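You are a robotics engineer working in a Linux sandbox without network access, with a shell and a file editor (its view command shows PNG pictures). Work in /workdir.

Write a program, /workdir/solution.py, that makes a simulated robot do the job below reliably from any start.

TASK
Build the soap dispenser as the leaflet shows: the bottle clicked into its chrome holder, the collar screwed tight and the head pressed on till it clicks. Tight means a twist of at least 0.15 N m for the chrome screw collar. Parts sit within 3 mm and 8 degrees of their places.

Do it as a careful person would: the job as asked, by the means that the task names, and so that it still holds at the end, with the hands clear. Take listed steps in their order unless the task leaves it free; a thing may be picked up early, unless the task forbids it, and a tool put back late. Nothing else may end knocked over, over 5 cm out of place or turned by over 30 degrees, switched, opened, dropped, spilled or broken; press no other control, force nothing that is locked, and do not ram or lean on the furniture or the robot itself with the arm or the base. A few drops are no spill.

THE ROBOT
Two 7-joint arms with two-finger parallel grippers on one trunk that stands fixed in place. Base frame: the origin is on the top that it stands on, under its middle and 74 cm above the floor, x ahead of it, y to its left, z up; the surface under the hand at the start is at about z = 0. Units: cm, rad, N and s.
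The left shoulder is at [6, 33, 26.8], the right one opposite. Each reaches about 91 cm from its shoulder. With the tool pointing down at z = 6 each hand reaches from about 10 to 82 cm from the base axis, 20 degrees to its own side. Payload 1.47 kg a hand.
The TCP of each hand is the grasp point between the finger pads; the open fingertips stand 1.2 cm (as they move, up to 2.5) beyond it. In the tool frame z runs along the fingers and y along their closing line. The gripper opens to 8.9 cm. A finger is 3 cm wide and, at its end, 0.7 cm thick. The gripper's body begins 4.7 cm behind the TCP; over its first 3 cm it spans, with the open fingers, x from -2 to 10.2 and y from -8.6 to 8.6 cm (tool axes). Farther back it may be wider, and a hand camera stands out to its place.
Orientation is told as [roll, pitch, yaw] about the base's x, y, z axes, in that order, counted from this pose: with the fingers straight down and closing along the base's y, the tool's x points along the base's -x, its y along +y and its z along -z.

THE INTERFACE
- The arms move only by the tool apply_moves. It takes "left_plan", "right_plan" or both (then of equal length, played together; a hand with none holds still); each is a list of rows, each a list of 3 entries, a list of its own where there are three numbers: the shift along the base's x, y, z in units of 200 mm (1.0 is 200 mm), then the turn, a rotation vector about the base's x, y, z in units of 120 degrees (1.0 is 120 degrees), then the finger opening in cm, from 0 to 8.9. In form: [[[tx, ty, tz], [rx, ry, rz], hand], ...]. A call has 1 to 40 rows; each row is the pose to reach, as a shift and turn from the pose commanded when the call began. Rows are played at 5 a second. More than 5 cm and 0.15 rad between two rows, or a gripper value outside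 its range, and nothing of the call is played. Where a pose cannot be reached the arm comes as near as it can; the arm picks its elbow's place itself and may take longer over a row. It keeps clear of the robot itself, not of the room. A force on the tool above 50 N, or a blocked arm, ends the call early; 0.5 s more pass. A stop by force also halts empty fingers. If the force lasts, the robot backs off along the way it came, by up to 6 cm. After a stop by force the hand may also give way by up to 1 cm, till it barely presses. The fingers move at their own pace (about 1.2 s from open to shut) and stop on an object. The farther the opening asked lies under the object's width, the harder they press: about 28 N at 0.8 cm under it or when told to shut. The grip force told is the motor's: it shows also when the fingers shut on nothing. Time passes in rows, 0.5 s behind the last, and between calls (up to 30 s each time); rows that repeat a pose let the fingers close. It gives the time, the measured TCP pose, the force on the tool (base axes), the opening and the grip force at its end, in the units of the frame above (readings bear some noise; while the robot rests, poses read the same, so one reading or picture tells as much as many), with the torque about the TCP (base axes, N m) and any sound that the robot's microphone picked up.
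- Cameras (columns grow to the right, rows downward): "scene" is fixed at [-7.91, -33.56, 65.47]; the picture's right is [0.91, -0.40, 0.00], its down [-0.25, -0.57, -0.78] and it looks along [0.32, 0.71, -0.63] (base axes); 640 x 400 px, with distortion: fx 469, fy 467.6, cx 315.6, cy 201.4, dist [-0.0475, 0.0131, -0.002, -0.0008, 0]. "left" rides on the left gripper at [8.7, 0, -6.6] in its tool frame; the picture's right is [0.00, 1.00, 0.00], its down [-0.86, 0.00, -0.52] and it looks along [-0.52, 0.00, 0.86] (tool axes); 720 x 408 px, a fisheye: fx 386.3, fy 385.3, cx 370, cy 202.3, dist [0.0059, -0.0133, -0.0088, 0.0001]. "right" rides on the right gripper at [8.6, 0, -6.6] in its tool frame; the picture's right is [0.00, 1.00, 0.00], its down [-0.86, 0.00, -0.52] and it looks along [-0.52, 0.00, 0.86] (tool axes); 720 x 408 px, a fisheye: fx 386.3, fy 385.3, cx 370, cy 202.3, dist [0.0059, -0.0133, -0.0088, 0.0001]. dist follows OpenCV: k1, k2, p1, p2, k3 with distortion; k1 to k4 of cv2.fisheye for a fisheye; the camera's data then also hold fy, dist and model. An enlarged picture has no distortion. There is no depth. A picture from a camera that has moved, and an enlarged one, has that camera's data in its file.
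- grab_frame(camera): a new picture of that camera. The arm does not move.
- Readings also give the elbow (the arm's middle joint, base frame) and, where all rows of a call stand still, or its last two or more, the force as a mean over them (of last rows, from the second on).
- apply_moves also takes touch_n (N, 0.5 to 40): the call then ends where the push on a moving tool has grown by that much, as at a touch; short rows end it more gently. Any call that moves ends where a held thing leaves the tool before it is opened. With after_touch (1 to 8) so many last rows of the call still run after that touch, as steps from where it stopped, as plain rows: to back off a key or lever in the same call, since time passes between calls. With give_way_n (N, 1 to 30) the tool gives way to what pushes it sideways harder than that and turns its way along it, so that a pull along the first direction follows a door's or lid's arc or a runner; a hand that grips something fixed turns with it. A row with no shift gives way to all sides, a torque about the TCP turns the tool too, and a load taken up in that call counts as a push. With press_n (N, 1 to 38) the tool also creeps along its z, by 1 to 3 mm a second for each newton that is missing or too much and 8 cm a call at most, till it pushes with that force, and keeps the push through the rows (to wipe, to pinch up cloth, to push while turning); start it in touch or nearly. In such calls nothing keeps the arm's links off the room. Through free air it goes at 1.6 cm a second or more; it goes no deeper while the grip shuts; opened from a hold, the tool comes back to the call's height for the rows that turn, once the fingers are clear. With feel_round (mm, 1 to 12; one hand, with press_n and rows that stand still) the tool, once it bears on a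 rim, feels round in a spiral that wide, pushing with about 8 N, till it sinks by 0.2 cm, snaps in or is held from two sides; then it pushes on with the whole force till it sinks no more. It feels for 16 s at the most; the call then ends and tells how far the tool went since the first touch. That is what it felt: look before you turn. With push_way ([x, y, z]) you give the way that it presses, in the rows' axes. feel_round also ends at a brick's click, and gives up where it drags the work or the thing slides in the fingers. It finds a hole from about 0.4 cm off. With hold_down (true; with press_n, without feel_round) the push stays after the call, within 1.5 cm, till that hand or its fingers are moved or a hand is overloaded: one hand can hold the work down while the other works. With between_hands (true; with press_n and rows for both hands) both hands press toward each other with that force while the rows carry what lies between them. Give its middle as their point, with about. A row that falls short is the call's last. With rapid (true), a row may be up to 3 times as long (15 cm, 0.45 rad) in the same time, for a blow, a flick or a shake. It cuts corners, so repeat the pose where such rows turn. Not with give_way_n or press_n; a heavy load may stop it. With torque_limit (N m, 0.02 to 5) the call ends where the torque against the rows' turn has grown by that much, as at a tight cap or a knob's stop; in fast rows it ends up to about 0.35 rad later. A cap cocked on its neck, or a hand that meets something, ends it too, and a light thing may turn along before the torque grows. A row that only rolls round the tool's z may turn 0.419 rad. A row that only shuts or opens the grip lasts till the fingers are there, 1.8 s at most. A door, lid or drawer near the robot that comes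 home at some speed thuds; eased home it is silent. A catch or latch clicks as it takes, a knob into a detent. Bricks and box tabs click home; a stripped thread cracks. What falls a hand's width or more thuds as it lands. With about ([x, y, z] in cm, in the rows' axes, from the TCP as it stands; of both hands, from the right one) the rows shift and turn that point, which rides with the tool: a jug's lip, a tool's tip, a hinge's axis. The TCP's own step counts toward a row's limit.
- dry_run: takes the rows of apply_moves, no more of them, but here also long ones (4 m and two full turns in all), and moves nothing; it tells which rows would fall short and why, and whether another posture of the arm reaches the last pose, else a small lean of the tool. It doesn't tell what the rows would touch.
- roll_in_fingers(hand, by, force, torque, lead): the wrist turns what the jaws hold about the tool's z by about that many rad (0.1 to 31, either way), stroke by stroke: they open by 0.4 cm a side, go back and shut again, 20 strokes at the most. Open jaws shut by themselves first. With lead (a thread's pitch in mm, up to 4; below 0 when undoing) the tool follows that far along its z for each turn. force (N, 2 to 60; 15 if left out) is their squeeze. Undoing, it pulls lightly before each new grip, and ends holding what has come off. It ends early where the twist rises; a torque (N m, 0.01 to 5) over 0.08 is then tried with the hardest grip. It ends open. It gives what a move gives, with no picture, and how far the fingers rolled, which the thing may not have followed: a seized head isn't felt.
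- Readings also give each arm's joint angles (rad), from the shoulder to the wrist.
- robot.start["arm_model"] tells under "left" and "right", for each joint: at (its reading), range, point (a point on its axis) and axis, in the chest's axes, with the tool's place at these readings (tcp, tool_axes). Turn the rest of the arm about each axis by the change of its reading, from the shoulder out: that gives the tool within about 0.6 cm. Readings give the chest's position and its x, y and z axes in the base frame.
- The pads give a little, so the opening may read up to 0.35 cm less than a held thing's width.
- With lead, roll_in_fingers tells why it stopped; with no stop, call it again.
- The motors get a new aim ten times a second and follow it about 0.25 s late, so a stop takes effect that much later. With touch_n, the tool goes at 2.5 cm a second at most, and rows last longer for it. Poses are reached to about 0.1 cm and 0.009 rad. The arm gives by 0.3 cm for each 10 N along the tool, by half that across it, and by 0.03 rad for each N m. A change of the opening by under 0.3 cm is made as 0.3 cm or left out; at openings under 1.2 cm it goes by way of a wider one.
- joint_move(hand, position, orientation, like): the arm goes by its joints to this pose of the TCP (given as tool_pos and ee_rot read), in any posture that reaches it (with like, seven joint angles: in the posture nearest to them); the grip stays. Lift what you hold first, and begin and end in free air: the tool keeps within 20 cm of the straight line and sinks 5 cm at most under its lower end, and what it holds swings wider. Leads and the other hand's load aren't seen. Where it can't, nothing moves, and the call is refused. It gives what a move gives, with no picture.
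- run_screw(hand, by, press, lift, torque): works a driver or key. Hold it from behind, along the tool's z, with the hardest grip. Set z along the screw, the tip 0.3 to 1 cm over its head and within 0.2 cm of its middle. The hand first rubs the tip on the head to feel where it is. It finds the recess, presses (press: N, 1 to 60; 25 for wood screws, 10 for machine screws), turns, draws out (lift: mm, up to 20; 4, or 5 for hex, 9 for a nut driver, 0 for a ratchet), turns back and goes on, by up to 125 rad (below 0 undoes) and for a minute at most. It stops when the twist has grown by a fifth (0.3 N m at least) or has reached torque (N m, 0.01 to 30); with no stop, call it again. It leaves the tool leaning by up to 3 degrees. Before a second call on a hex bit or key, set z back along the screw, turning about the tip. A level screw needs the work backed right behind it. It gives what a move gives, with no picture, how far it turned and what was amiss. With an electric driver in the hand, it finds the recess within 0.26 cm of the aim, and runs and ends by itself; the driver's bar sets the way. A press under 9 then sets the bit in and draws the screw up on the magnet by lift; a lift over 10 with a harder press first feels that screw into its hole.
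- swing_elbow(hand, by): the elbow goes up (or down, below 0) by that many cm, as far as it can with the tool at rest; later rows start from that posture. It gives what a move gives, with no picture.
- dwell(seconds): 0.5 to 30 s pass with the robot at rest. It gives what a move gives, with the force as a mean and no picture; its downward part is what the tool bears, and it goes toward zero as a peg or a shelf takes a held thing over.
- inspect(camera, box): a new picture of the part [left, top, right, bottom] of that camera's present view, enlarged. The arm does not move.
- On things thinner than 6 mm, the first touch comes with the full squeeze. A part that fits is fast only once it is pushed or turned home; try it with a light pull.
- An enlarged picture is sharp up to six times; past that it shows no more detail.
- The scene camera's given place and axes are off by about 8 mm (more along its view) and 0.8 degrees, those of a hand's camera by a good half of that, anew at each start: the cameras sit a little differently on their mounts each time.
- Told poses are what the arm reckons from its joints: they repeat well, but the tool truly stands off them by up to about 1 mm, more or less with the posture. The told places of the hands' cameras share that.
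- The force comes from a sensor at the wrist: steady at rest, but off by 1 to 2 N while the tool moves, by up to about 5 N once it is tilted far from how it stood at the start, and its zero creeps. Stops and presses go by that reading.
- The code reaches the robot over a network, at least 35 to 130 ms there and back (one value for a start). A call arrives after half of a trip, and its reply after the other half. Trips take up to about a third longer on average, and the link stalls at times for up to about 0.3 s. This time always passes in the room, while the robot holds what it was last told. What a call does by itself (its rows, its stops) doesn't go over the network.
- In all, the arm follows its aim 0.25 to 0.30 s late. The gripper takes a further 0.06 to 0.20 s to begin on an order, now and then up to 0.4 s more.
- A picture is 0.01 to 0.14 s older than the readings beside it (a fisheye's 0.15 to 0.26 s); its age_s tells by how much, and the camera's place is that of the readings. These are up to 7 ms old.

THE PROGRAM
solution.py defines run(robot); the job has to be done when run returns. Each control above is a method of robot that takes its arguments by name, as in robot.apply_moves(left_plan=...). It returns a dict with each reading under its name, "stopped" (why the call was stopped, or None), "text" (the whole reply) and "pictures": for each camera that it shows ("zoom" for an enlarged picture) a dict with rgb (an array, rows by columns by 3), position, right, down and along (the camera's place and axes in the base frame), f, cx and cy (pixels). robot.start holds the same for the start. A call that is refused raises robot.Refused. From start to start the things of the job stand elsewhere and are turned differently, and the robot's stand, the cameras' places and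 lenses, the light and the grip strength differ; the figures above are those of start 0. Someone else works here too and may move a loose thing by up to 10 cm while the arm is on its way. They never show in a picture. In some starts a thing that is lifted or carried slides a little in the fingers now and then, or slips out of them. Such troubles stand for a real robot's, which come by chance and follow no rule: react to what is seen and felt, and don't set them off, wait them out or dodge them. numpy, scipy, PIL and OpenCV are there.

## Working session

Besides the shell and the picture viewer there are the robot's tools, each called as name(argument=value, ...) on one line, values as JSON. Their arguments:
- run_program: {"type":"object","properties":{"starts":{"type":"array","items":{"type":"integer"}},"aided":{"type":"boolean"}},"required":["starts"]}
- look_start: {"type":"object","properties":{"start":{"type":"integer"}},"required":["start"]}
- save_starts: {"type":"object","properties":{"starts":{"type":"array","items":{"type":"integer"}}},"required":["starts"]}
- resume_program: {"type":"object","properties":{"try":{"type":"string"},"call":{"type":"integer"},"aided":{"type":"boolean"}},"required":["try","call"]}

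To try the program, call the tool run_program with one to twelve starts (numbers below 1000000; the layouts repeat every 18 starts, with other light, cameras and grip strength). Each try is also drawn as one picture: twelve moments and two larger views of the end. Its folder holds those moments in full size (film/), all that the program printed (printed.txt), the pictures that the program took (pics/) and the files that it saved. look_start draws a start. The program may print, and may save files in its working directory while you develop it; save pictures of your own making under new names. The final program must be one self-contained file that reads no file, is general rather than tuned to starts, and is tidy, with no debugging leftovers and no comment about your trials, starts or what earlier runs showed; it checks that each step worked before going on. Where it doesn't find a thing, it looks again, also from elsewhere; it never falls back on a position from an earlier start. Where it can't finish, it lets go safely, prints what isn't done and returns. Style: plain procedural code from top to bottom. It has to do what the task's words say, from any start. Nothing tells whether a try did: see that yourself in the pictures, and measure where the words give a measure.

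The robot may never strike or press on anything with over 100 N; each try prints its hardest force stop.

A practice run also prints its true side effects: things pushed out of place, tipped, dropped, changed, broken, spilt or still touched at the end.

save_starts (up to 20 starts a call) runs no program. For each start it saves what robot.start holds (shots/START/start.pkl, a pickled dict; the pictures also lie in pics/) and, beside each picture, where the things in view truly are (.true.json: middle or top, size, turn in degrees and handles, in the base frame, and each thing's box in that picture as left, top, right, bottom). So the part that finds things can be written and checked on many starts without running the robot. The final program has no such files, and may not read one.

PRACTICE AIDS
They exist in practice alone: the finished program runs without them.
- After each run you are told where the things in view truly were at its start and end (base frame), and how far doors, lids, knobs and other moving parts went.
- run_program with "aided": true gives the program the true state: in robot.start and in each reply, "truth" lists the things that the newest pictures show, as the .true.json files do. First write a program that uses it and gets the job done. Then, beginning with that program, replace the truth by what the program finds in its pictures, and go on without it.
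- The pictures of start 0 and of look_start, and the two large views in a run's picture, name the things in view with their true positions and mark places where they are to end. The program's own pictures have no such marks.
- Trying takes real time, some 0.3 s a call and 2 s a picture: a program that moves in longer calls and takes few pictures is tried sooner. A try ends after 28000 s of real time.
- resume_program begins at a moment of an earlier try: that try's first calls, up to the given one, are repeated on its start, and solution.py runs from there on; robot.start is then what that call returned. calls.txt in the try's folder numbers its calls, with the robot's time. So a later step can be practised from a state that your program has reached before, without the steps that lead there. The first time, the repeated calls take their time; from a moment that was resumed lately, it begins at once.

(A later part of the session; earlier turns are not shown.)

```bash
cd /workdir && ls dev dev/src && wc -l dev/src/*.py && cat dev/build.sh && cat dev/src/a_basics.py dev/src/b_shapes.py
```

```text
dev:
am.py
ba0.py
base0.py
build.sh
drop.py
e1.py
e10.py
e11.py
e2.py
e3.py
e4.py
e5.py
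e6.py
e7.py
e8.py
e9.py
ed.py
fit1.py
fit2.py
fit3.py
geo0.py
holders.pkl
kin0.py
lab.py
m15.pkl
mounts.pkl
pl
pl_old
src
src_bak1
src_bak2
src_bak3
src_bak4
src_bak5
src_bak6
src_bak7
tail.py
vis0.py

dev/src:
a_basics.py
b_shapes.py
c_vision.py
d_search.py
e_arm.py
f_scene.py
g_plan.py
h_handle.py
i_steps.py
   91 dev/src/a_basics.py
  148 dev/src/b_shapes.py
  216 dev/src/c_vision.py
  156 dev/src/d_search.py
  344 dev/src/e_arm.py
  148 dev/src/f_scene.py
  208 dev/src/g_plan.py
  359 dev/src/h_handle.py
  454 dev/src/i_steps.py
 2124 total
cd /workdir; cat dev/src/*.py > solution.py; [ "$1" = final ] || cat dev/tail.py >> solution.py; python -c "import solution" && wc -l solution.py
"""Builds the soap dispenser: bottle, seal, chamber, ball, spring, piston, collar, head.

The parts are found by fitting the edges of their shapes to pictures of the hand cameras.
Grasps are chosen with a model of the arms and of everything that was seen on the table.
Lengths are in cm, angles in rad, forces in N. A pose is a 4 x 4 matrix.
"""
import re

import cv2
import numpy as np
from scipy.ndimage import distance_transform_edt
from scipy.sparse.csgraph import dijkstra
from scipy.spatial import cKDTree
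from scipy.spatial.distance import cdist
from scipy.spatial.transform import Rotation

EYE = np.eye(4)
X, Y, UP = np.eye(3)
STILL, LEVEL = np.zeros(3), X + Y
FINGERS_DOWN = np.diag([-1.0, 1.0, -1.0])
SIDE = {"left": 1, "right": -1}
DEGREE = np.pi / 180

state = {}      # the robot, its latest readings and what it has heard
mounts = {}     # hand -> pose of its camera in the tool frame
places = {}     # thing -> its pose as last seen
openings = {}   # hand -> the opening last asked of it
held = {}       # hand, name and pose in the tool frame of the part being carried
taken = set()   # parts that have been lifted from where they lay at first
built = []      # parts that are in the dispenser
refuted = []    # (part, spot) where a closer look did not show the part
trail = []      # (hand, joint angles) from which the arms have set out, or which they were sent to
shunned = []    # (hand, joint angles) that an arm was last sent to before a mishap
random = np.random.default_rng(0)


# ---------------------------------------------------------------- poses

def turn(vector):
    return Rotation.from_rotvec(vector).as_matrix()


def turn_vector(matrix):
    return Rotation.from_matrix(matrix).as_rotvec()


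def length(v):
    return np.linalg.norm(v, axis=-1)


def unit(v):
    return v / (length(v)[..., None] + 1e-12)


def frame(position=(0, 0, 0), axes=EYE[:3, :3]):
    """A pose, or an array of poses."""
    position, axes = np.asarray(position, float), np.asarray(axes)
    pose = np.zeros(np.broadcast_shapes(position.shape[:-1], axes.shape[:-2]) + (4, 4))
    pose[..., :3, :3], pose[..., :3, 3], pose[..., 3, 3] = axes, position, 1
    return pose


def inverse(pose):
    axes = pose[..., :3, :3].swapaxes(-1, -2)
    return frame(-(axes @ pose[..., :3, 3:])[..., 0], axes)


def put(pose, points):
    return points @ pose[..., :3, :3].swapaxes(-1, -2) + pose[..., None, :3, 3]


def shifted(pose, by):
    return frame(by) @ pose


def yawed(angles):
    return frame(axes=turn(np.multiply.outer(angles, UP)))


def nudged(pose, change, height=0.0):
    """The pose, shifted by change[:3] and turned by change[3:] about a point of its own z axis."""
    pivot = frame(height * UP)
    moved = pose @ pivot
    moved = frame(moved[..., :3, 3] + change[..., :3], turn(change[..., 3:6]) @ moved[..., :3, :3])
    return moved @ inverse(pivot)


def tilt(pose):
    return np.arccos(np.clip(pose[..., 2, 2], -1, 1))


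# ---------------------------------------------------------------- shapes

def loft(levels, sides=32, at=EYE):
    """A grid of surface points through levels (radius, z) or (half x, half y, corner radius, z)."""
    angle = (np.arange(sides) + 0.5) * 2 * np.pi / sides
    c, s = np.cos(angle), np.sin(angle)
    rings = []
    for level in levels:
        x, y, r, z = level if len(level) == 4 else (level[0], level[0], *level)
        rings.append(np.c_[np.sign(c) * (x - r) + r * c, np.sign(s) * (y - r) + r * s, 0 * c + z])
    return put(at, np.array(rings))


def square(half, corner, z):
    return half, half, corner, z


def post(x, y, radius, low, high):
    return loft([(0, low), (radius, low), (radius, high), (0, high)], 16, frame([x, y, 0]))


def block(low, high):
    x, y, z = (np.array(high) - low) / 2
    return loft([(0, -z), (x, y, 0, -z), (x, y, 0, z), (0, z)], 4, frame(np.add(low, high) / 2))


def wedge(half, depth, height):
    """A wedge that rises along y from its edge on the x axis."""
    side = np.array([[0, 0, 0], [0, depth, 0], [0, depth, height]])
    middle = 0 * side + side.mean(0)
    return np.array([middle - half * X, side - half * X, side + half * X, middle + half * X])


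def wire(path, radius, across):
    """A grid of surface points round a path that never runs along the direction 'across'."""
    path = np.array(path, float)
    z = unit(np.gradient(path, axis=0))
    y = unit(np.cross(z, across))
    rings = loft([(radius, 0)], 14, frame(path, np.stack([np.cross(y, z), y, z], -1)))
    return np.concatenate([0 * rings[:1] + path[0], rings, 0 * rings[:1] + path[-1]])


def spaced(points, spacing):
    """The indices of one point to each cube of that width."""
    return np.unique((points / spacing).round(), axis=0, return_index=True)[1]


def skin(faces, spacing):
    """Points spread evenly over the faces."""
    points = []
    for a, b, c, d, _ in faces:
        across, along = (2 + int(1.5 * length(side) / spacing) for side in (b - a, d - a))
        points.extend(np.linspace(np.linspace(a, b, across), np.linspace(d, c, across), along))
    points = np.vstack(points)
    return points[spaced(points, spacing)]


def solid(grids, spacing=0.15):
    """The faces of the grids, points on them, and points along their edges with the normals on either side."""
    faces, edges = [], []
    for grid in grids:
        beside = np.roll(grid, -1, 1)
        corners = [grid[:-1], beside[:-1], beside[1:], grid[1:]]
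        normal = unit(np.cross(corners[2] - corners[0], corners[3] - corners[1]))
        faces.append(np.stack(corners + [normal], 2).reshape(-1, 5, 3))
        for end, axis in ((corners[1], 0), (corners[3], 1)):
            edges.append(np.stack([corners[0], end, normal, np.roll(normal, 1, axis)], 2).reshape(-1, 4, 3))
    faces, edges = np.vstack(faces), np.vstack(edges)
    count = np.ceil(length(edges[:, 1] - edges[:, 0]) / spacing - 0.02).astype(int)
    share = np.concatenate([(np.arange(n) + 0.5) / n for n in count[count > 0]])
    start, end, one, other = np.repeat(edges, count, 0).swapaxes(0, 1)
    points = start + share[:, None] * (end - start)
    return dict(faces=faces[:, :4], normals=faces[:, 4], points=points, tangents=unit(end - start),
                one=one, other=other, flatness=(one * other).sum(1),
                height=points[:, 2].max(), skin=skin(faces, 2 * spacing), sketches={})


CAMERA_MOUNT = frame([8.65, 0, -6.62], turn([-0.4252, -0.4252, 1.5277]))

# each thing upright, with its lowest point at z = 0; the stand is the robot's own
SHAPES = {
    "holder": solid([
        loft([(0, 0), square(3.79, 1.83, 0), square(3.79, 1.83, 0.4), square(3.64, 1.68, 0.55), (0, 0.55)]),
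        loft([square(2.94, 1.34, 2.91), square(3.39, 1.64, 2.91), square(3.39, 1.64, 3.76),
              square(3.29, 1.54, 3.88), square(3.14, 1.54, 3.88), square(2.94, 1.34, 3.68),
              square(2.94, 1.34, 2.91)]),
        block([-5.8, -1.19, 0], [5.8, 1.19, 0.33]),
        post(4.89, 0, 0.48, 0, 0.62), post(-4.89, 0, 0.48, 0, 0.62),
        post(3.19, 0, 0.19, 0.2, 3.6), post(-3.19, 0, 0.19, 0.2, 3.6),
        post(0, 3.19, 0.19, 0.2, 3.6), post(0, -3.19, 0.19, 0.2, 3.6)], 0.25),
    "bottle": solid([loft([(0, 0), square(2.59, 1.05, 0), square(2.9, 1.35, 0.23), square(2.9, 1.35, 8.3),
                           (1.85, 9.65), (1.85, 11.4), (1.55, 11.4), (0, 7)])], 0.2),
    "seal": solid([loft([(1.155, 0), (1.39, 0), (1.48, 0.1), (1.48, 0.6), (1.9, 0.6), (1.9, 0.9),
                         (1.275, 0.9), (1.155, 0.77), (1.155, 0)])]),
    "chamber": solid([loft([(0, 0), (0.264, 0), (0.264, 5.69), (1.107, 6.33), (1.107, 10.69), (1.7, 10.69),
                            (1.7, 11), (1.0, 11), (0.848, 10.87), (0.848, 7), (0, 6.3)])]),
    "ball": solid([loft([(0.55 * np.sin(a), 0.55 - 0.55 * np.cos(a)) for a in np.linspace(0, np.pi, 17)])]),
    "spring": solid([loft([(0.78 - 0.09 * (k % 2), 0.05 + k / 3.2) for k in range(9)]
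                          + [(0.62, 2.55), (0.62, 0.05), (0.78, 0.05)])]),
    "piston": solid([loft([(0, 0), (0.38, 0), (0.5, 0.12), (0.5, 0.5), (0.8, 0.5), (0.8, 1.6), (0.72, 1.7),
                           (0.49, 1.7), (0.49, 5.78), (0.4, 5.78), (0.4, 6.67), (0.28, 6.8), (0, 6.8)])]),
    "collar": solid([loft([(2.0, 0), (2.275, 0), (2.275, 2.37), (2.125, 2.53), (0.86, 2.53), (0.86, 3.32),
                           (0.8, 3.4), (0.545, 3.4), (0.545, 2.25), (2.0, 2.25), (2.0, 0)])]),
    "head": solid([loft([(0, 0), (0.845, 0), (0.845, 2.52), (1.563, 2.52), (1.563, 2.65), (1.42, 2.8), (0, 2.8)]),
                   wire([(0, -0.5, 2.0), (0, -2.49, 1.83), (0, -3.77, 1.61), (0, -4.71, 1.07)], 0.25, X)]),
    "board": solid([block([-9.5, -4.5, 0], [9.5, 4.5, 0.78]),
                    loft([(1.5, 0.8 + 2 * k) for k in range(5)] + [(1.2, 8.8), (1.2, 0.8), (1.5, 0.8)],
                         16, frame([6.4, 1.8, 0])),
                    post(-7.0, -2.4, 0.6, 0.7, 1.95), post(-4.2, 2.2, 1.1, 0.7, 2.0),
                    post(-1.0, -2.4, 0.55, 0.7, 1.4), post(1.2, 2.6, 0.4, 0.7, 1.3)], 0.25),
    "leaflet": solid([wedge(21.1, 19.3, 26.5)], 0.8),
    "stand": solid([post(0, 0, 5.2, 0, 9.5), block([-8, -2.7, 9.5], [8, 2.7, 12]), post(0, 0, 1.8, 12, 75),
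                    post(6, 33, 6.7, 0, 1.3), post(6, 33, 5, 1, 22),
                    post(6, -33, 6.7, 0, 1.3), post(6, -33, 5, 1, 22)], 0.5),
}
SHAPES["nozzle"] = dict(SHAPES["head"], sketches={}, **{
    key: SHAPES["head"][key][SHAPES["head"]["points"][:, 1] < -2]
    for key in ("points", "tangents", "one", "other", "flatness")})


def fingertip(opening):
    """How far the fingertips stand beyond the TCP: the fingers swing on links 5.5 cm long."""
    return np.sqrt(5.5 ** 2 - (opening / 2 - 0.9) ** 2) - 2.96


def finger_shape(opening):
    grids = []
    for side in (-1, 1):
        at = frame([0, side * opening / 2, fingertip(opening) - 2], turn(-side * np.pi / 2 * X))
        grids.append(loft([(0, 0), (1.46, 1.87, 0.29, 0), (1.46, 1.87, 0.29, 0.205), (1.5, 2, 0.25, 0.205),
                           (1.5, 2, 0.25, 0.73), (0, 0.73)], 16, at))
    return solid(grids)


def hand_boxes(opening):
    """Low and high corners of boxes round the half of a hand with y > 0: three for the finger, then the body."""
    half, tip = opening / 2, fingertip(opening)
    return np.array([
        [[-1.5, half, tip - 4], [1.5, half + 0.73, tip]],
        [[-1.0, half, tip - 4], [1.0, half + 1.25, tip - 0.9]],
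        [[-1.6, half, tip - 5.5], [1.6, half + 2.8, tip - 4]],
        [[-1.6, min(half, 1.5), -9], [1.6, 5.4 + 0.36 * opening, min(tip - 5.5, -3.9)]],
        [[-2.7, 0, -9], [2.7, 5.1, -4.7]],
        [[-3.8, 0, -28.5], [3.8, 5.1, -9]],
        [[-5.6, 0, -12.8], [8, 1.7, -8]],
        [[7.3, 0, -10], [11, 2.1, -6.4]]])
```

```bash
cd /workdir && cat dev/src/e_arm.py
```

```text
# ---------------------------------------------------------------- readings and plain moves

def call(control, **arguments):
    """Works a control, and notes its readings and any snap fit that was heard to take or to come undone."""
    reply = getattr(state["robot"], control)(**arguments)
    state.update(reply)
    state["sounds"] += re.findall("snap|pop", str(reply.get("heard")))
    return reply


def tool(hand):
    """The tool's pose at the latest reading."""
    turned = Rotation.from_euler("xyz", state[hand + "_ee_rot"]).as_matrix()
    return frame(state[hand + "_tool_pos"], turned @ FINGERS_DOWN)


def joints(hand):
    return np.array(state[hand + "_joint angles"])


def other_than(hand):
    return "left" if hand == "right" else "right"


def play(hand, shift, turning, count, **options):
    """Plays so many even rows to a shift and turn; tells why they ended early, if they did."""
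    rows = [[(share * shift / 20).tolist(), (share * turning / (120 * DEGREE)).tolist(), float(openings[hand])]
            for share in np.arange(1, count + 1) / count]
    return call("apply_moves", **{hand + "_plan": rows}, **options)["stopped"]


def move(hand, pose, step=2.0, **options):
    """Moves the tool along a straight line."""
    now = tool(hand)
    shift, turning = (pose - now)[:3, 3], turn_vector(pose[:3, :3] @ now[:3, :3].T)
    return play(hand, shift, turning, min(36, 1 + int(max(length(shift) / step, length(turning) / 0.1))), **options)


def glide(hand, pose, step=2.0):
    """A straight move that nothing should stop."""
    stopped = move(hand, pose, step)
    if stopped and not held and "left the tool" in stopped:
        stopped = move(hand, pose, step)
    feel_load()
    if stopped:
        raise RuntimeError(stopped)


def grip(hand, opening):
    if opening != openings[hand]:
        openings[hand] = opening
        play(hand, STILL, STILL, 1)


def look(hand, point=None, half=0.0, box=(166, 0, 574, 408)):
    """An enlarged picture: of the box, or of what lies within 'half' of the point."""
    if point is not None:
        lens, ray = state["lenses"][hand], put(inverse(tool(hand) @ mounts[hand]), point[None])[0]
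        spot = [lens["cx"], lens["cy"]] + unit(ray[:2]) * lens["f"] * np.arctan2(length(ray[:2]), ray[2])
        side = int(np.clip(2 * lens["f"] * half / length(ray), 130, 408))
        left, top = np.clip(spot - side / 2, 0, [720 - side, 408 - side]).astype(int).tolist()
        box = left, top, left + side, top + side
    raw = call("inspect", camera=hand, box=list(box))["pictures"]["zoom"]
    return prepared(raw, hand, tool(hand), state[hand + "_opening"])


# ---------------------------------------------------------------- the arms among the things

# balls (x, y, z, radius) round the feet and shoulders of the arms, which the robot keeps its hands out of
KEEP_OUT = np.array([[6, y, z, 8.6] for y in (-33, 33) for z in (6, 27)])


def chain(hand, angles):
    """For rows of joint angles: the tool's poses, and a point and the axis of each joint."""
    model = state["arm_model"][hand]
    pose = frame(np.tile(state["chest position"], (len(angles), 1)), np.transpose(state["chest axes"]))
    points, axes = [], []
    for point, axis, angle in zip(np.array(model["point"]), unit(np.array(model["axis"])), (angles - model["at"]).T):
        points.append(put(pose, point[None])[:, 0])
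        axes.append(pose[:, :3, :3] @ axis)
        turned = turn(np.outer(angle, axis))
        pose = pose @ frame(point - turned @ point, turned)
    return pose @ frame(model["tcp"], np.transpose(model["tool_axes"])), np.stack(points, 1), np.stack(axes, 1)


def solve(hand, poses, angles):
    """Joint angles for the tool poses, from the given ones on, and whether they reach them."""
    low, high = np.transpose(state["arm_model"][hand]["range"])
    freedom = np.tile([1, 1, 0.4, 1, 1, 1, 1], (len(angles), 1))
    for _ in range(30):
        reached, points, axes = chain(hand, angles)
        miss = np.c_[(poses - reached)[:, :3, 3] / 25, turn_vector((poses @ inverse(reached))[:, :3, :3])]
        slope = np.concatenate([np.cross(axes, reached[:, None, :3, 3] - points) / 25, axes], 2) * freedom[..., None]
        damped = slope.swapaxes(1, 2) @ slope + 0.002 * np.eye(6)
        step = freedom * (slope @ np.linalg.solve(damped, miss[..., None]))[..., 0]
        angles = np.clip(angles + step / np.maximum(1, 2 * abs(step).max(1))[:, None], low + 0.04, high - 0.04)
    return angles, length(miss) < 0.004


def with_radius(points, radius):
    return np.concatenate([points, np.full(points.shape[:-1] + (1,), radius)], -1)


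def arm_balls(hand, angles):
    """For rows of joint angles: the tool's poses, and balls that enclose the arm from wrist to shoulder."""
    poses, points, axes = chain(hand, angles)
    shoulder, upper, elbow, wrist = points[:, 1:5].swapaxes(0, 1)
    forearm = wrist + axes[:, 4] * ((elbow - wrist) * axes[:, 4]).sum(1)[:, None]
    links = ((wrist, forearm, 9, 6), (elbow, elbow, 1, 9), (upper, shoulder, 6, 7.5))
    return poses, np.concatenate([with_radius(np.linspace(a, b, n, axis=1), r) for a, b, n, r in links], 1)


def postures(hand, poses):
    """The easiest joint angles for each tool pose, and their strain: infinite where it is out of reach."""
    wrists = put(poses, -25 * UP[None])[:, 0] - [6, 33 * SIDE[hand], 0]
    seeds = np.array([[0, 0, 0, 1.8, twist, 1.3, spin] for twist in (-0.7, 0.7) for spin in (-2, 0, 2)])
    seeds = seeds[:, None] + np.outer(-SIDE[hand] * np.arctan2(wrists[:, 1], wrists[:, 0]), np.eye(7)[0])
    angles, reached = solve(hand, np.tile(poses, (len(seeds), 1, 1)), seeds.reshape(-1, 7))
    spare = np.c_[abs(angles[..., None] - state["arm_model"][hand]["range"]).min(2), abs(np.sin(angles[:, 5]))]
    strain = np.square(angles) @ [0.05, 0.1, 0.3, 0, 0.05, 0, 0.01] + (0.4 - spare).clip(0).sum(1)
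    bent_back = (-angles[:, 5]).clip(0)
    strain = np.where(reached, strain + 2 * bent_back, np.inf).reshape(len(seeds), -1)
    for posture in (posture for side, posture in shunned if side == hand):
        apart = abs(poses - chain(hand, posture[None])[0]) / [1.3, 1.3, 1.3, 20]
        strain += 4 * np.exp(-apart.sum((1, 2)))
    return angles.reshape(seeds.shape)[strain.argmin(0), np.arange(len(poses))], strain.min(0)


def parking(hand):
    return frame([26, 45 * SIDE[hand], 45], turn((np.pi + 0.55 * SIDE[hand]) * UP) @ FINGERS_DOWN)


def obstacles(hand, without=None):
    """Balls (x, y, z, radius) on the things and, if a hand is given, on the other arm."""
    balls = [state["bags"]]
    if hand:
        pose, arm = arm_balls(other_than(hand), joints(other_than(hand))[None])
        balls += [arm[0], with_radius(put(pose[0], np.array([[0, 0, -1], [3, 0, -9], [0, 0, -21]])), 9)]
    for name, place in places.items():
        if name not in (without, held.get("name")):
            balls.append(with_radius(put(place, SHAPES[name]["skin"]), {"leaflet": 1.5, "stand": 0.3}.get(name, 0.03)))
    return np.vstack(balls)


def hand_gaps(poses, opening, balls, floor=0.0):
    """The room round the fingers at each tool pose; the hand's body needs three times as much."""
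    low, high = np.float32(hand_boxes(opening).swapaxes(0, 1))
    middle, half = (high + low) / 2, (high - low) / 2
    heights = np.minimum(put(poses, middle), put(poses, middle * [1, -1, 1]))[..., 2]
    gaps = heights - abs(poses[:, 2, :3]) @ half.T - floor
    centres, radii = np.float32(balls[:, :3].T), np.float32(balls[:, 3])
    for gap, back in zip(gaps, np.float32(inverse(poses))):
        if gap.min() > 0 and len(balls):
            points = back[:3, :3] @ centres + back[:3, 3:]
            points[1] = abs(points[1])
            near = (abs(points - np.float32([[2.7], [0], [-13]])) - radii < np.float32([[13], [11], [18]])).all(0)
            outside = (abs(points[:, near] - middle[..., None]) - half[..., None]).clip(0)
            gap[:] = np.minimum(gap, (np.sqrt(np.square(outside).sum(1)) - radii[near]).min(1, initial=9))
    return np.minimum(gaps[:, :3].min(1), gaps[:, 3:].min(1) / 3)


def load_points(hand):
    """Some points of what the hand holds, in the tool frame."""
    if held.get("hand") != hand:
        return np.zeros((0, 3))
    points = SHAPES[held["name"]]["skin"]
    return put(held["pose"], points[spaced(points, 1.2)])


def robot_gaps(hand, angles, opening, balls, load=()):
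    """The room round the fingers, for rows of joint angles. The arm and the points of a load need more."""
    poses, arms = arm_balls(hand, angles)
    body = np.concatenate([arms[:, :13], with_radius(put(poses, np.array([[2, 0, -7], [0, 0, -22]])), 9)], 1)
    walls = np.minimum(body[..., :2] - state["room"][0], state["room"][1] - body[..., :2]).min(2) - body[..., 3]
    gaps = np.minimum(hand_gaps(poses, opening, np.vstack([balls, KEEP_OUT])), walls.min(1) / 3)
    tall = balls[(balls[:, 2] > 7) & (length(balls[:, :2] - [6, 33 * SIDE[hand]]) > 7)]
    for k, arm in enumerate(arms[:, :13]):
        gaps[k] = min(gaps[k], (cdist(arm[:, :3], tall[:, :3]) - arm[:, 3:] - tall[:, 3]).min() / 3,
                      (arm[:, 2] - arm[:, 3] - 7).min() / 3)
        if len(load):
            points, near = put(poses[k], load), balls[length(balls[:, :3] - poses[k, :3, 3]) - balls[:, 3] < 18]
            gaps[k] = min(gaps[k], (cdist(points, near[:, :3]) - near[:, 3]).min(initial=points[:, 2].min()) / 4)
    return gaps


def lifted(hand, angles):
    """Joint angles that hold the tool higher up and well in front of the shoulder."""
    pose, base = chain(hand, angles[None])[0][0], np.array([6, 33 * SIDE[hand], 0])
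    out = (pose[:3, 3] - base) * LEVEL
    spots = [np.minimum(base + unit(out) * np.clip(length(out), 27, 84 - z) + z * UP, [far, 99, 99])
             for z, far in ((18, 99), (30, 40), (42, 32))]
    found, reached = solve(hand, frame(spots, pose[:3, :3]), np.tile(angles, (3, 1)))
    return [angles - [0, 0.15, 0, 0.25, 0, 0, 0], *found[reached]]


def leg_cost(hand, start, end, ends, room):
    """The cost of a move by the joints: long and narrow ways cost more, blocked ones infinitely.

    Ends: the tool's place and its room at both ends of the journey. Only near these may a way be narrower.
    """
    spots = chain(hand, np.linspace(start, end, 15))[0][:, :3, 3]
    swerve, way = length(spots - np.linspace(spots[0], spots[-1], 15)).max(), length(np.diff(spots, axis=0)).sum()
    if swerve > 17 or spots[:, 2].min() < min(spots[0, 2], spots[-1, 2]) - 4:
        return np.inf
    for count in (6, 6 + int(way / 2 + 4 * abs(end - start).max())):
        path = np.linspace(start, end, count)[1:]
        gaps, away = room(path), cdist(chain(hand, path)[0][:, :3, 3], ends[:, :3])
        if (gaps < (ends[:, 3] - 0.2 * abs(ends[:, 3]) - 0.05 + 0.015 * away).min(1, initial=0.6)).any():
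            return np.inf
    return 1 + length(end - start) + 0.5 * way * (2 - gaps).clip(0).mean()


def swing(hand, pose, posture):
    """A move by the joints; tells whether the robot took it on."""
    orientation = Rotation.from_matrix(pose[:3, :3] @ FINGERS_DOWN).as_euler("xyz")
    try:
        call("joint_move", hand=hand, position=pose[:3, 3].tolist(), orientation=orientation.tolist(),
             like=posture.tolist())
    except state["robot"].Refused:
        return False
    feel_load()
    if state["stopped"]:
        raise RuntimeError(state["stopped"])
    return True


def slide(hand, pose, least):
    """A straight move, if the way has that much room; tells whether it has."""
    clear = is_clear(hand, shifted(tool(hand), np.linspace(STILL, (pose - tool(hand))[:3, 3], 16)), least)
    if clear:
        glide(hand, pose, 3.0)
    return clear


def travel(hand, pose, posture, rehearse=None):
    """Takes the tool to a pose in free air, by the cheapest clear way; tells whether there is one.

    The robot may add a detour to a move by the joints, so low down the tool rather keeps to straight lines.
    Rehearse: an opening of the fingers for which the way is only sought.
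    """
    balls, start, opening = obstacles(hand), joints(hand), rehearse or state[hand + "_opening"]
    load = np.vstack([load_points(hand), [0, opening / 2, 2], [0, -opening / 2, 2]])

    def room(path):
        return robot_gaps(hand, path, opening, balls, load)

    stops = np.array([start, posture, *lifted(hand, start), *lifted(hand, posture),
                      *lifted(hand, (start + posture) / 2)[1:], [0, -0.3, 0, 1.9, 0, 1.5, 0],
                      *[angles for side, angles in trail if side == hand][-4:]])
    poses = chain(hand, stops)[0]
    poses[1] = pose
    ends = np.c_[poses[:2, :3, 3], room(stops[:2])]
    lowness = (29 - np.minimum.outer(poses[:, 2, 3], poses[:, 2, 3])).clip(0)
    unturned = abs(poses[:, None] - poses)[..., :3, :3].max((2, 3)) < 0.03
    straight = unturned & (lowness > 0) & (cdist(stops, stops, "chebyshev") < 1.2)
    costs = np.where(cdist(stops, stops) > 0.02, 1 + cdist(stops, stops), np.inf)
    costs[0, 1] = 1
    known, refusals, here = np.isinf(costs), [], 0
    if not rehearse:
        trail.extend([(hand, start), (hand, posture)])
    while here != 1:
        total, onward = dijkstra((costs + lowness * ~straight).T, indices=1, return_predecessors=True)
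        if np.isinf(total[here]):
            shunned.append((hand, posture))
            return False
        route = [here]
        while route[-1] != 1:
            route.append(onward[route[-1]])
        unchecked, there = [leg for leg in zip(route, route[1:]) if not known[leg]], route[1]
        for a, b in unchecked:
            known[a, b], costs[a, b] = True, leg_cost(hand, stops[a], stops[b], ends, room)
        if unchecked:
            continue
        if rehearse:
            break
        if straight[here, there] and not slide(hand, poses[there], min(0.5, 0.8 * ends[1, 3])):
            straight[here, there] = False
        elif straight[here, there] or swing(hand, poses[there], stops[there]):
            trail.insert(-1, (hand, stops[there]))
            here = there
        else:
            costs[slice(None) if there in refusals else here, there] = np.inf
            refusals.append(there)
    return True


def in_reach(hand, pose, by_rows=False):
    """Whether the robot itself holds that the tool can get there."""
    now = tool(hand)
    row = [((pose - now)[:3, 3] / 20).tolist(), (turn_vector(pose[:3, :3] @ now[:3, :3].T) / (120 * DEGREE)).tolist()]
    text = state["robot"].dry_run(**{hand + "_plan": [row + [float(openings[hand])]]})["text"]
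    return "every row is in reach" in text or (not by_rows and "another posture of the arm reaches" in text)


def is_clear(hand, path, least=0.5):
    """Whether the tool can follow these poses from where it is, with that much room or about as much as it has now."""
    angles, reached = solve(hand, path, np.tile(joints(hand), (len(path), 1)))
    gaps = robot_gaps(hand, angles, state[hand + "_opening"], obstacles(hand), load_points(hand))
    return reached.all() and gaps.min() > min(least, 0.9 * gaps[0]) and in_reach(hand, path[-1], True)


def go_to_any(hand, poses, costs=0.0, descent=0.0):
    """Travels to the handiest of the tool poses from which the tool can go down that far."""
    angles, strain = postures(hand, poses)
    gaps = robot_gaps(hand, angles, state[hand + "_opening"], obstacles(hand))
    costs = np.where(gaps > 0.4, costs + strain + 0.04 * length(angles - joints(hand)) + (2.5 - gaps).clip(0), np.inf)
    for k in np.argsort(costs)[:np.isfinite(costs).sum()]:
        if in_reach(hand, shifted(poses[k], -descent * UP)) and travel(hand, poses[k], angles[k]):
            return
    raise RuntimeError(f"the {hand} arm cannot get there")


def park(hand):
    """Raises the hand out of the other one's way."""
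    if length((parking(hand) - tool(hand))[:3, 3]) > 1 and not travel(hand, parking(hand), state["parked"][hand]):
        move(hand, shifted(tool(hand), 4 * UP), touch_n=8)
        raise RuntimeError(f"the {hand} arm has no clear way back")


def view_from(hand, point, distance, leans):
    """Brings the camera to look at the point, leaning by one of these angles from straight down; opens the fingers."""
    park(other_than(hand))
    leaning = frame(axes=turn(np.outer(np.pi + np.array(leans), X))) @ frame(-distance * UP)
    cameras = frame(point) @ yawed(np.arange(12) * np.pi / 6)[None] @ leaning[:, None]
    go_to_any(hand, cameras.reshape(-1, 4, 4) @ inverse(mounts[hand]), np.repeat(np.arange(len(leans)), 12))
    grip(hand, 8.9)


def with_either_hand(spot, action):
    """Does the action with the hand that has the spot in easier reach, or else the other; gives the hand."""
    first, second = sorted(SIDE, key=lambda hand: abs(length(spot[:2] - [6, 33 * SIDE[hand]]) - 38))
    try:
        action(first)
        return first
    except RuntimeError:
        action(second)
        return second


def view(point, distance, leans=(0, 0.3, 0.6)):
    """Brings the camera of either hand to look at the point; gives the hand."""
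    return with_either_hand(point, lambda hand: view_from(hand, point, distance, leans))
```

```bash
cd /workdir && cat dev/src/g_plan.py
```

```text
# ---------------------------------------------------------------- choosing a grasp

# part -> the bands by which it may be gripped, the best first: low end, high end and width
BANDS = {"bottle": [(0.5, 8.5, 5.8)], "seal": [(0.6, 0.9, 3.8)], "chamber": [(7.3, 10.6, 2.22), (2.5, 5.6, 0.53)],
         "ball": [(0.5, 0.6, 1.1)], "spring": [(0.1, 2.5, 1.58)], "piston": [(1.8, 5.75, 1.0)],
         "collar": [(0.0, 2.35, 4.55)], "head": [(2.52, 2.66, 3.12), (0.1, 1.6, 1.69)]}

# part -> how far under its width the fingers are told to close
SQUEEZE = {"bottle": 0.8, "seal": 0.3, "chamber": 0.8, "ball": 0.5, "spring": 0.4, "piston": 0.8,
           "collar": 0.85, "head": 1.6}

# part -> the height up to which the fingers must leave it free, so that it can go in
FREE_END = {"bottle": 3.9, "seal": 0.3, "chamber": 6.2, "ball": 0.0, "spring": 0.85, "piston": 2.3,
            "collar": -0.5, "head": -1.0}

# part -> heights of its lowest point: where it first meets the dispenser, where it is let go, and at home
HEIGHTS = {"bottle": (3.9, 0.6, 0.52), "seal": (11.9, 11.8, 11.32), "chamber": (12.2, 6.2, 1.53),
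           "ball": (12.7, 12.7, 8.15), "spring": (12.55, 11.85, 8.5), "piston": (12.55, 10.6, 10.6),
           "collar": (17.4, 11.0, 10.3), "head": (17.4, 16.9, 16.27)}


def equal_poses(name, pose):
    """All poses in which the part looks as it does in this one, in steps of 15 degrees."""
    if name in ROUND:
        axis = UP if name == "ball" else pose[:3, 2] * (-1 if name == "spring" and pose[2, 2] < 0 else 1)
        level = unit(np.cross(axis, X) if abs(axis[2]) > 0.99 else np.cross(UP, axis))
        foot = middle_of(name, pose) - axis * SHAPES[name]["height"] / 2
        pose = frame(foot, np.c_[np.cross(level, axis), level, axis])
    poses = pose @ yawed(np.arange(0, 360, {"head": 360, "bottle": 90}.get(name, 15)) * DEGREE)
    if name == "spring" and tilt(pose) > 1:
        poses = np.concatenate([poses, poses @ frame(2.6 * UP, FINGERS_DOWN)])
    return poses


def holds(name, band, axes, free):
    """Poses of the part between the pads that leave its lower end free, and how firm each is."""
    low, high, width = band
    tip = fingertip(width)
    spots = np.mgrid[-4:4.1:0.125, 0:1, tip - 3:tip + 3.5:0.1].reshape(3, -1).T
    poses = frame(spots - axes[:, 2] * (low + high) / 2, axes)
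    x, _, z = put(poses, np.outer(np.linspace(low, high, 30), UP)).T
    inset = np.minimum(1.46 - abs(x), 1.87 - abs(z - tip + 2))
    firm = ((inset > 0.08).mean(0) * max(1, (high - low) / 2.6)).clip(0, 1) * (inset.max(0) / 0.3).clip(0, 1)
    good = (firm > 0.3) & (put(inverse(poses), np.array([[-1.5, 0, tip], [1.5, 0, tip]]))[..., 2].min(1) > free)
    firm *= 0.75 + 0.25 * inset.max(0).clip(0, 1) - 0.05 * abs(x[inset.argmax(0), range(len(spots))])
    poses, firm = poses[good], firm[good]
    wider = SHAPES[name]["points"] @ axes.T
    wider = wider[abs(wider[:, 1]) > width / 2 + 0.05] * [1, 0, 1]
    x, _, z = (poses[:, None, :3, 3] + wider[spaced(wider, 0.15)]).T
    room = np.maximum(abs(x) - 1.5, z - tip).min(0, initial=0.3)
    firm = (firm + room) * (room > 0.12)
    order = np.argsort(-firm)[:np.count_nonzero(firm)]
    order = order[np.sort(spaced(poses[order, :3, 3] * [0.3, 0, 1], 0.009 * np.sqrt(len(order))))]
    return poses[order], firm[order]


def lean(poses):
    """How far the fingers point away from straight down."""
    return np.pi - tilt(poses)


def worth_of(gap):
    """What so much room round the fingers adds to a grasp's merit."""
    return 1.5 * np.clip(gap, 0, 0.35) + 0.1 * np.clip(gap, 0, 1.5) - 9 * (gap < 0.1)


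def grasps(name, band, goals, free, balls):
    """Rows (merit, tool pose, part in the tool frame) of the grasps that have room and can serve a goal."""
    width, own = band[2], with_radius(SHAPES[name]["skin"], 0)
    starts, found = equal_poses(name, places[name]), []
    balls = np.vstack([balls[length(balls[:, :3] - places[name][:3, 3]) < 30], KEEP_OUT])
    for pitch, spin in np.mgrid[-130:131:10, 0:360:15 if name == "head" else 360].reshape(2, -1).T * DEGREE:
        axes = turn(-pitch * Y) @ FINGERS_DOWN @ turn(spin * UP)
        back = frame(axes=axes.T)
        here, there = (ends[(lean(ends @ back) < 1.6) & (abs((ends @ back)[:, 2, 1]) < 0.55)]
                       for ends in (starts, goals))
        poses, firm = holds(name, band, axes, free) if len(here) and len(there) else ((), ())
        if not len(poses):
            continue
        room = 2 * hand_gaps(inverse(poses), width + 1, own, -99)
        merit = firm + room.clip(0, 0.35) - 0.4 * lean(there @ back).min() ** 2 + 0.2 * min(pitch, 0)
        merit -= 0.4 * abs(axes[1, 1]) * (name == "head")
        tools, merit = inverse(poses[room > 0.15]), merit[room > 0.15]
        for start in here:
            over_table = hand_gaps(start @ tools, width, own[:0])
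            hope, best = merit + worth_of(over_table), (-3, 0)
            for k in np.argsort(-hope):
                if hope[k] > best[0] + 0.03:
                    wide, shut = (hand_gaps(start @ tools[k:k + 1], width + more, balls)[0] for more in (1, 0))
                    best = max(best, (min(hope[k], merit[k] + worth_of(min(wide, shut + 0.1))), k))
            if best[0] > -3:
                pose = start @ tools[best[1]]
                found.append((best[0] - 0.4 * lean(pose) ** 2, pose, inverse(tools[best[1]])))
    return sorted(found, key=lambda row: -row[0])[:400]


def clear_ways(hand, opening, pose, posture, grasp, balls, lifts):
    """Yields shifts along which the hand can leave a grasp, first up and then straight on, with the last posture."""
    back, axis = -pose[:3, 2], (pose @ grasp)[:3, 2]
    out = unit((pose[:3, 3] - [6, 33 * SIDE[hand], 0]) * LEVEL)
    ways = unit(np.array([UP, UP + back, back, UP + 0.5 * out, UP + X, UP + axis, 0.2 * UP + axis, axis, UP - axis]))
    for lift in lifts:
        for way in ways[ways[:, 2] > 0.1]:
            shifts = lift * UP + np.outer([0, 0.5, 1, 1.5, 2, 3, 4, 5, 6, 7, 8], way)
            angles, reached = solve(hand, shifted(pose, shifts), np.tile(posture, (len(shifts), 1)))
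            if reached.all() and robot_gaps(hand, angles, opening, balls).min() > 0.06:
                yield shifts, angles[-1]


def comes_free(name, shifts, balls):
    """Whether the part can follow these shifts from where it lies."""
    part, gaps = cKDTree(skin_of(name)), []
    for shift in (STILL, *shifts[2:]):
        centres, radii = balls[:, :3] - shift, balls[:, 3]
        near = length(centres - centres.clip(part.mins, part.maxes)) - radii < 0.7
        gaps.append((part.query(centres[near])[0] - radii[near]).min(initial=0.7))
    return min(gaps[1:]) > min(0.2, gaps[0] - 0.03 + 0.1 * (gaps[0] < 0.1)) and gaps[-1] > 0.6


def hover(name):
    """How far above the place where it is let go a part is brought first."""
    return HEIGHTS[name][0] - HEIGHTS[name][1] + 4


def landing(hand, name, opening, grasp, goals, balls):
    """The handiest of the goals for a part that is held so: its cost, the tool's pose there and the posture above."""
    poses = goals @ inverse(grasp)
    above, strain = postures(hand, shifted(poses, hover(name) * UP))
    below, reached = solve(hand, poses, above)
    strain = np.where(reached, strain + 0.02 * length(above - joints(hand)), np.inf)
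    best = np.inf, None, None
    for k in np.argsort(strain):
        if strain[k] < best[0]:
            gap = robot_gaps(hand, np.linspace(below[k], above[k], 3), opening, balls)
            cost = strain[k] + (0.4 - gap[0]).clip(0) + 0.4 * (2 - gap[2]).clip(0)
            if gap.min() > 0.08 and cost < best[0] and in_reach(hand, poses[k]):
                best = cost, poses[k], above[k]
    return best


def best_plan(name, width, rows, goals):
    """The best of these grasps by which either hand can bring the part to one of the goals, or None."""
    balls, opening = {hand: obstacles(hand, name) for hand in SIDE}, width + 1
    own, options, plans = with_radius(skin_of(name), 0), [], []
    for hand in SIDE if rows else ():
        angles, strain = postures(hand, np.array([row[1] for row in rows]))
        merits = np.array([row[0] for row in rows]) - 0.25 * (strain + 0.03 * length(angles - joints(hand)))
        order = np.argsort(-merits)[:np.isfinite(merits).sum()]
        options += [(merits[k], hand, angles[k], *rows[k][1:]) for k in (*order[:40], *order[40::7])]
    for merit, hand, posture, pose, grasp in sorted(options, key=lambda option: -option[0]):
        if robot_gaps(hand, posture[None], opening, balls[hand])[0] < 0.06:
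            continue
        setting = hand, opening, pose, posture, grasp, balls[hand]
        way, above = next(((shifts[-1], end) for shifts, end in clear_ways(*setting, [0])
                           if hand_gaps(shifted(pose, shifts), opening, own).min() > 0.05), (None, None))
        out = next((shifts for shifts, _ in clear_ways(*setting, [0, 0.7])
                    if comes_free(name, shifts, balls[hand])), None)
        if way is not None and out is not None and in_reach(hand, pose) and in_reach(hand, shifted(pose, way)):
            cost = landing(hand, name, opening, grasp, goals, balls[hand])[0]
            if cost < np.inf and travel(hand, shifted(pose, way), above, rehearse=opening):
                plans.append(dict(merit=merit - 0.25 * cost, hand=hand, width=width, pose=pose, grasp=grasp,
                                  way=way, posture=above, out=out))
        if len(plans) == 3:
            break
    return max(plans, key=lambda plan: plan["merit"], default=None)


def plan_grasp(name, goals, free):
    """A plan to bring the part to one of the goals, or None. Firm grasps come first, then roomier ones."""
    best = None
    for band in BANDS[name]:
        for margin in (0, 0.5):
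            rows = grasps(name, band, goals, free, obstacles(None, name) + [0, 0, 0, margin])
            plan = best_plan(name, band[2], rows, goals)
            if plan and (not best or plan["merit"] > best["merit"] + 0.3):
                best = plan
            if best and best["merit"] > 0:
                return best
    return best


def in_dispenser(height):
    """The pose of a part at that height over the holder, the head's nozzle toward the robot."""
    poses = shifted(places["holder"], height * UP) @ yawed(np.arange(4) * np.pi / 2)
    return poses[poses[:, 0, 1].argmax()]


def entry_poses(name):
    return equal_poses(name, in_dispenser(HEIGHTS[name][1]))


def free_places(name, rest):
    """Poses of the part at that rest on a few open stretches of the table, its top never toward the leaflet."""
    low, high = work_area(18)
    spots = np.mgrid[20:high[0]:2, low[1]:high[1]:2, 0:1].reshape(3, -1).T * 1.0
    balls = np.vstack([obstacles(None, name), with_radius(in_dispenser(15)[:3, 3], 3)])
    room = (cdist(spots[:, :2], balls[:, :2]) - balls[:, 3] - 0.5 * balls[:, 2].clip(0, 22)).min(1)
    spots = spots[np.argsort(0.03 * length(spots - places[name][:3, 3]) - room.clip(0, 10))]
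    chosen = {0, (length(spots - spots[0]) > 20).argmax()}
    if held:
        stretch = length(spots - [6, 33 * SIDE[held["hand"]], 0])
        chosen |= {(abs(stretch - easy) < 7).argmax() for easy in (35, 49)}
    poses = yawed(np.arange(12) * np.pi / 6) @ rest
    if tilt(rest) > 0.1:
        poses = np.concatenate([poses, poses @ yawed(np.pi)])
    return np.concatenate([shifted(poses[poses[:, 0, 2] < 0.3], spots[k] + 0.05 * UP) for k in chosen])
```

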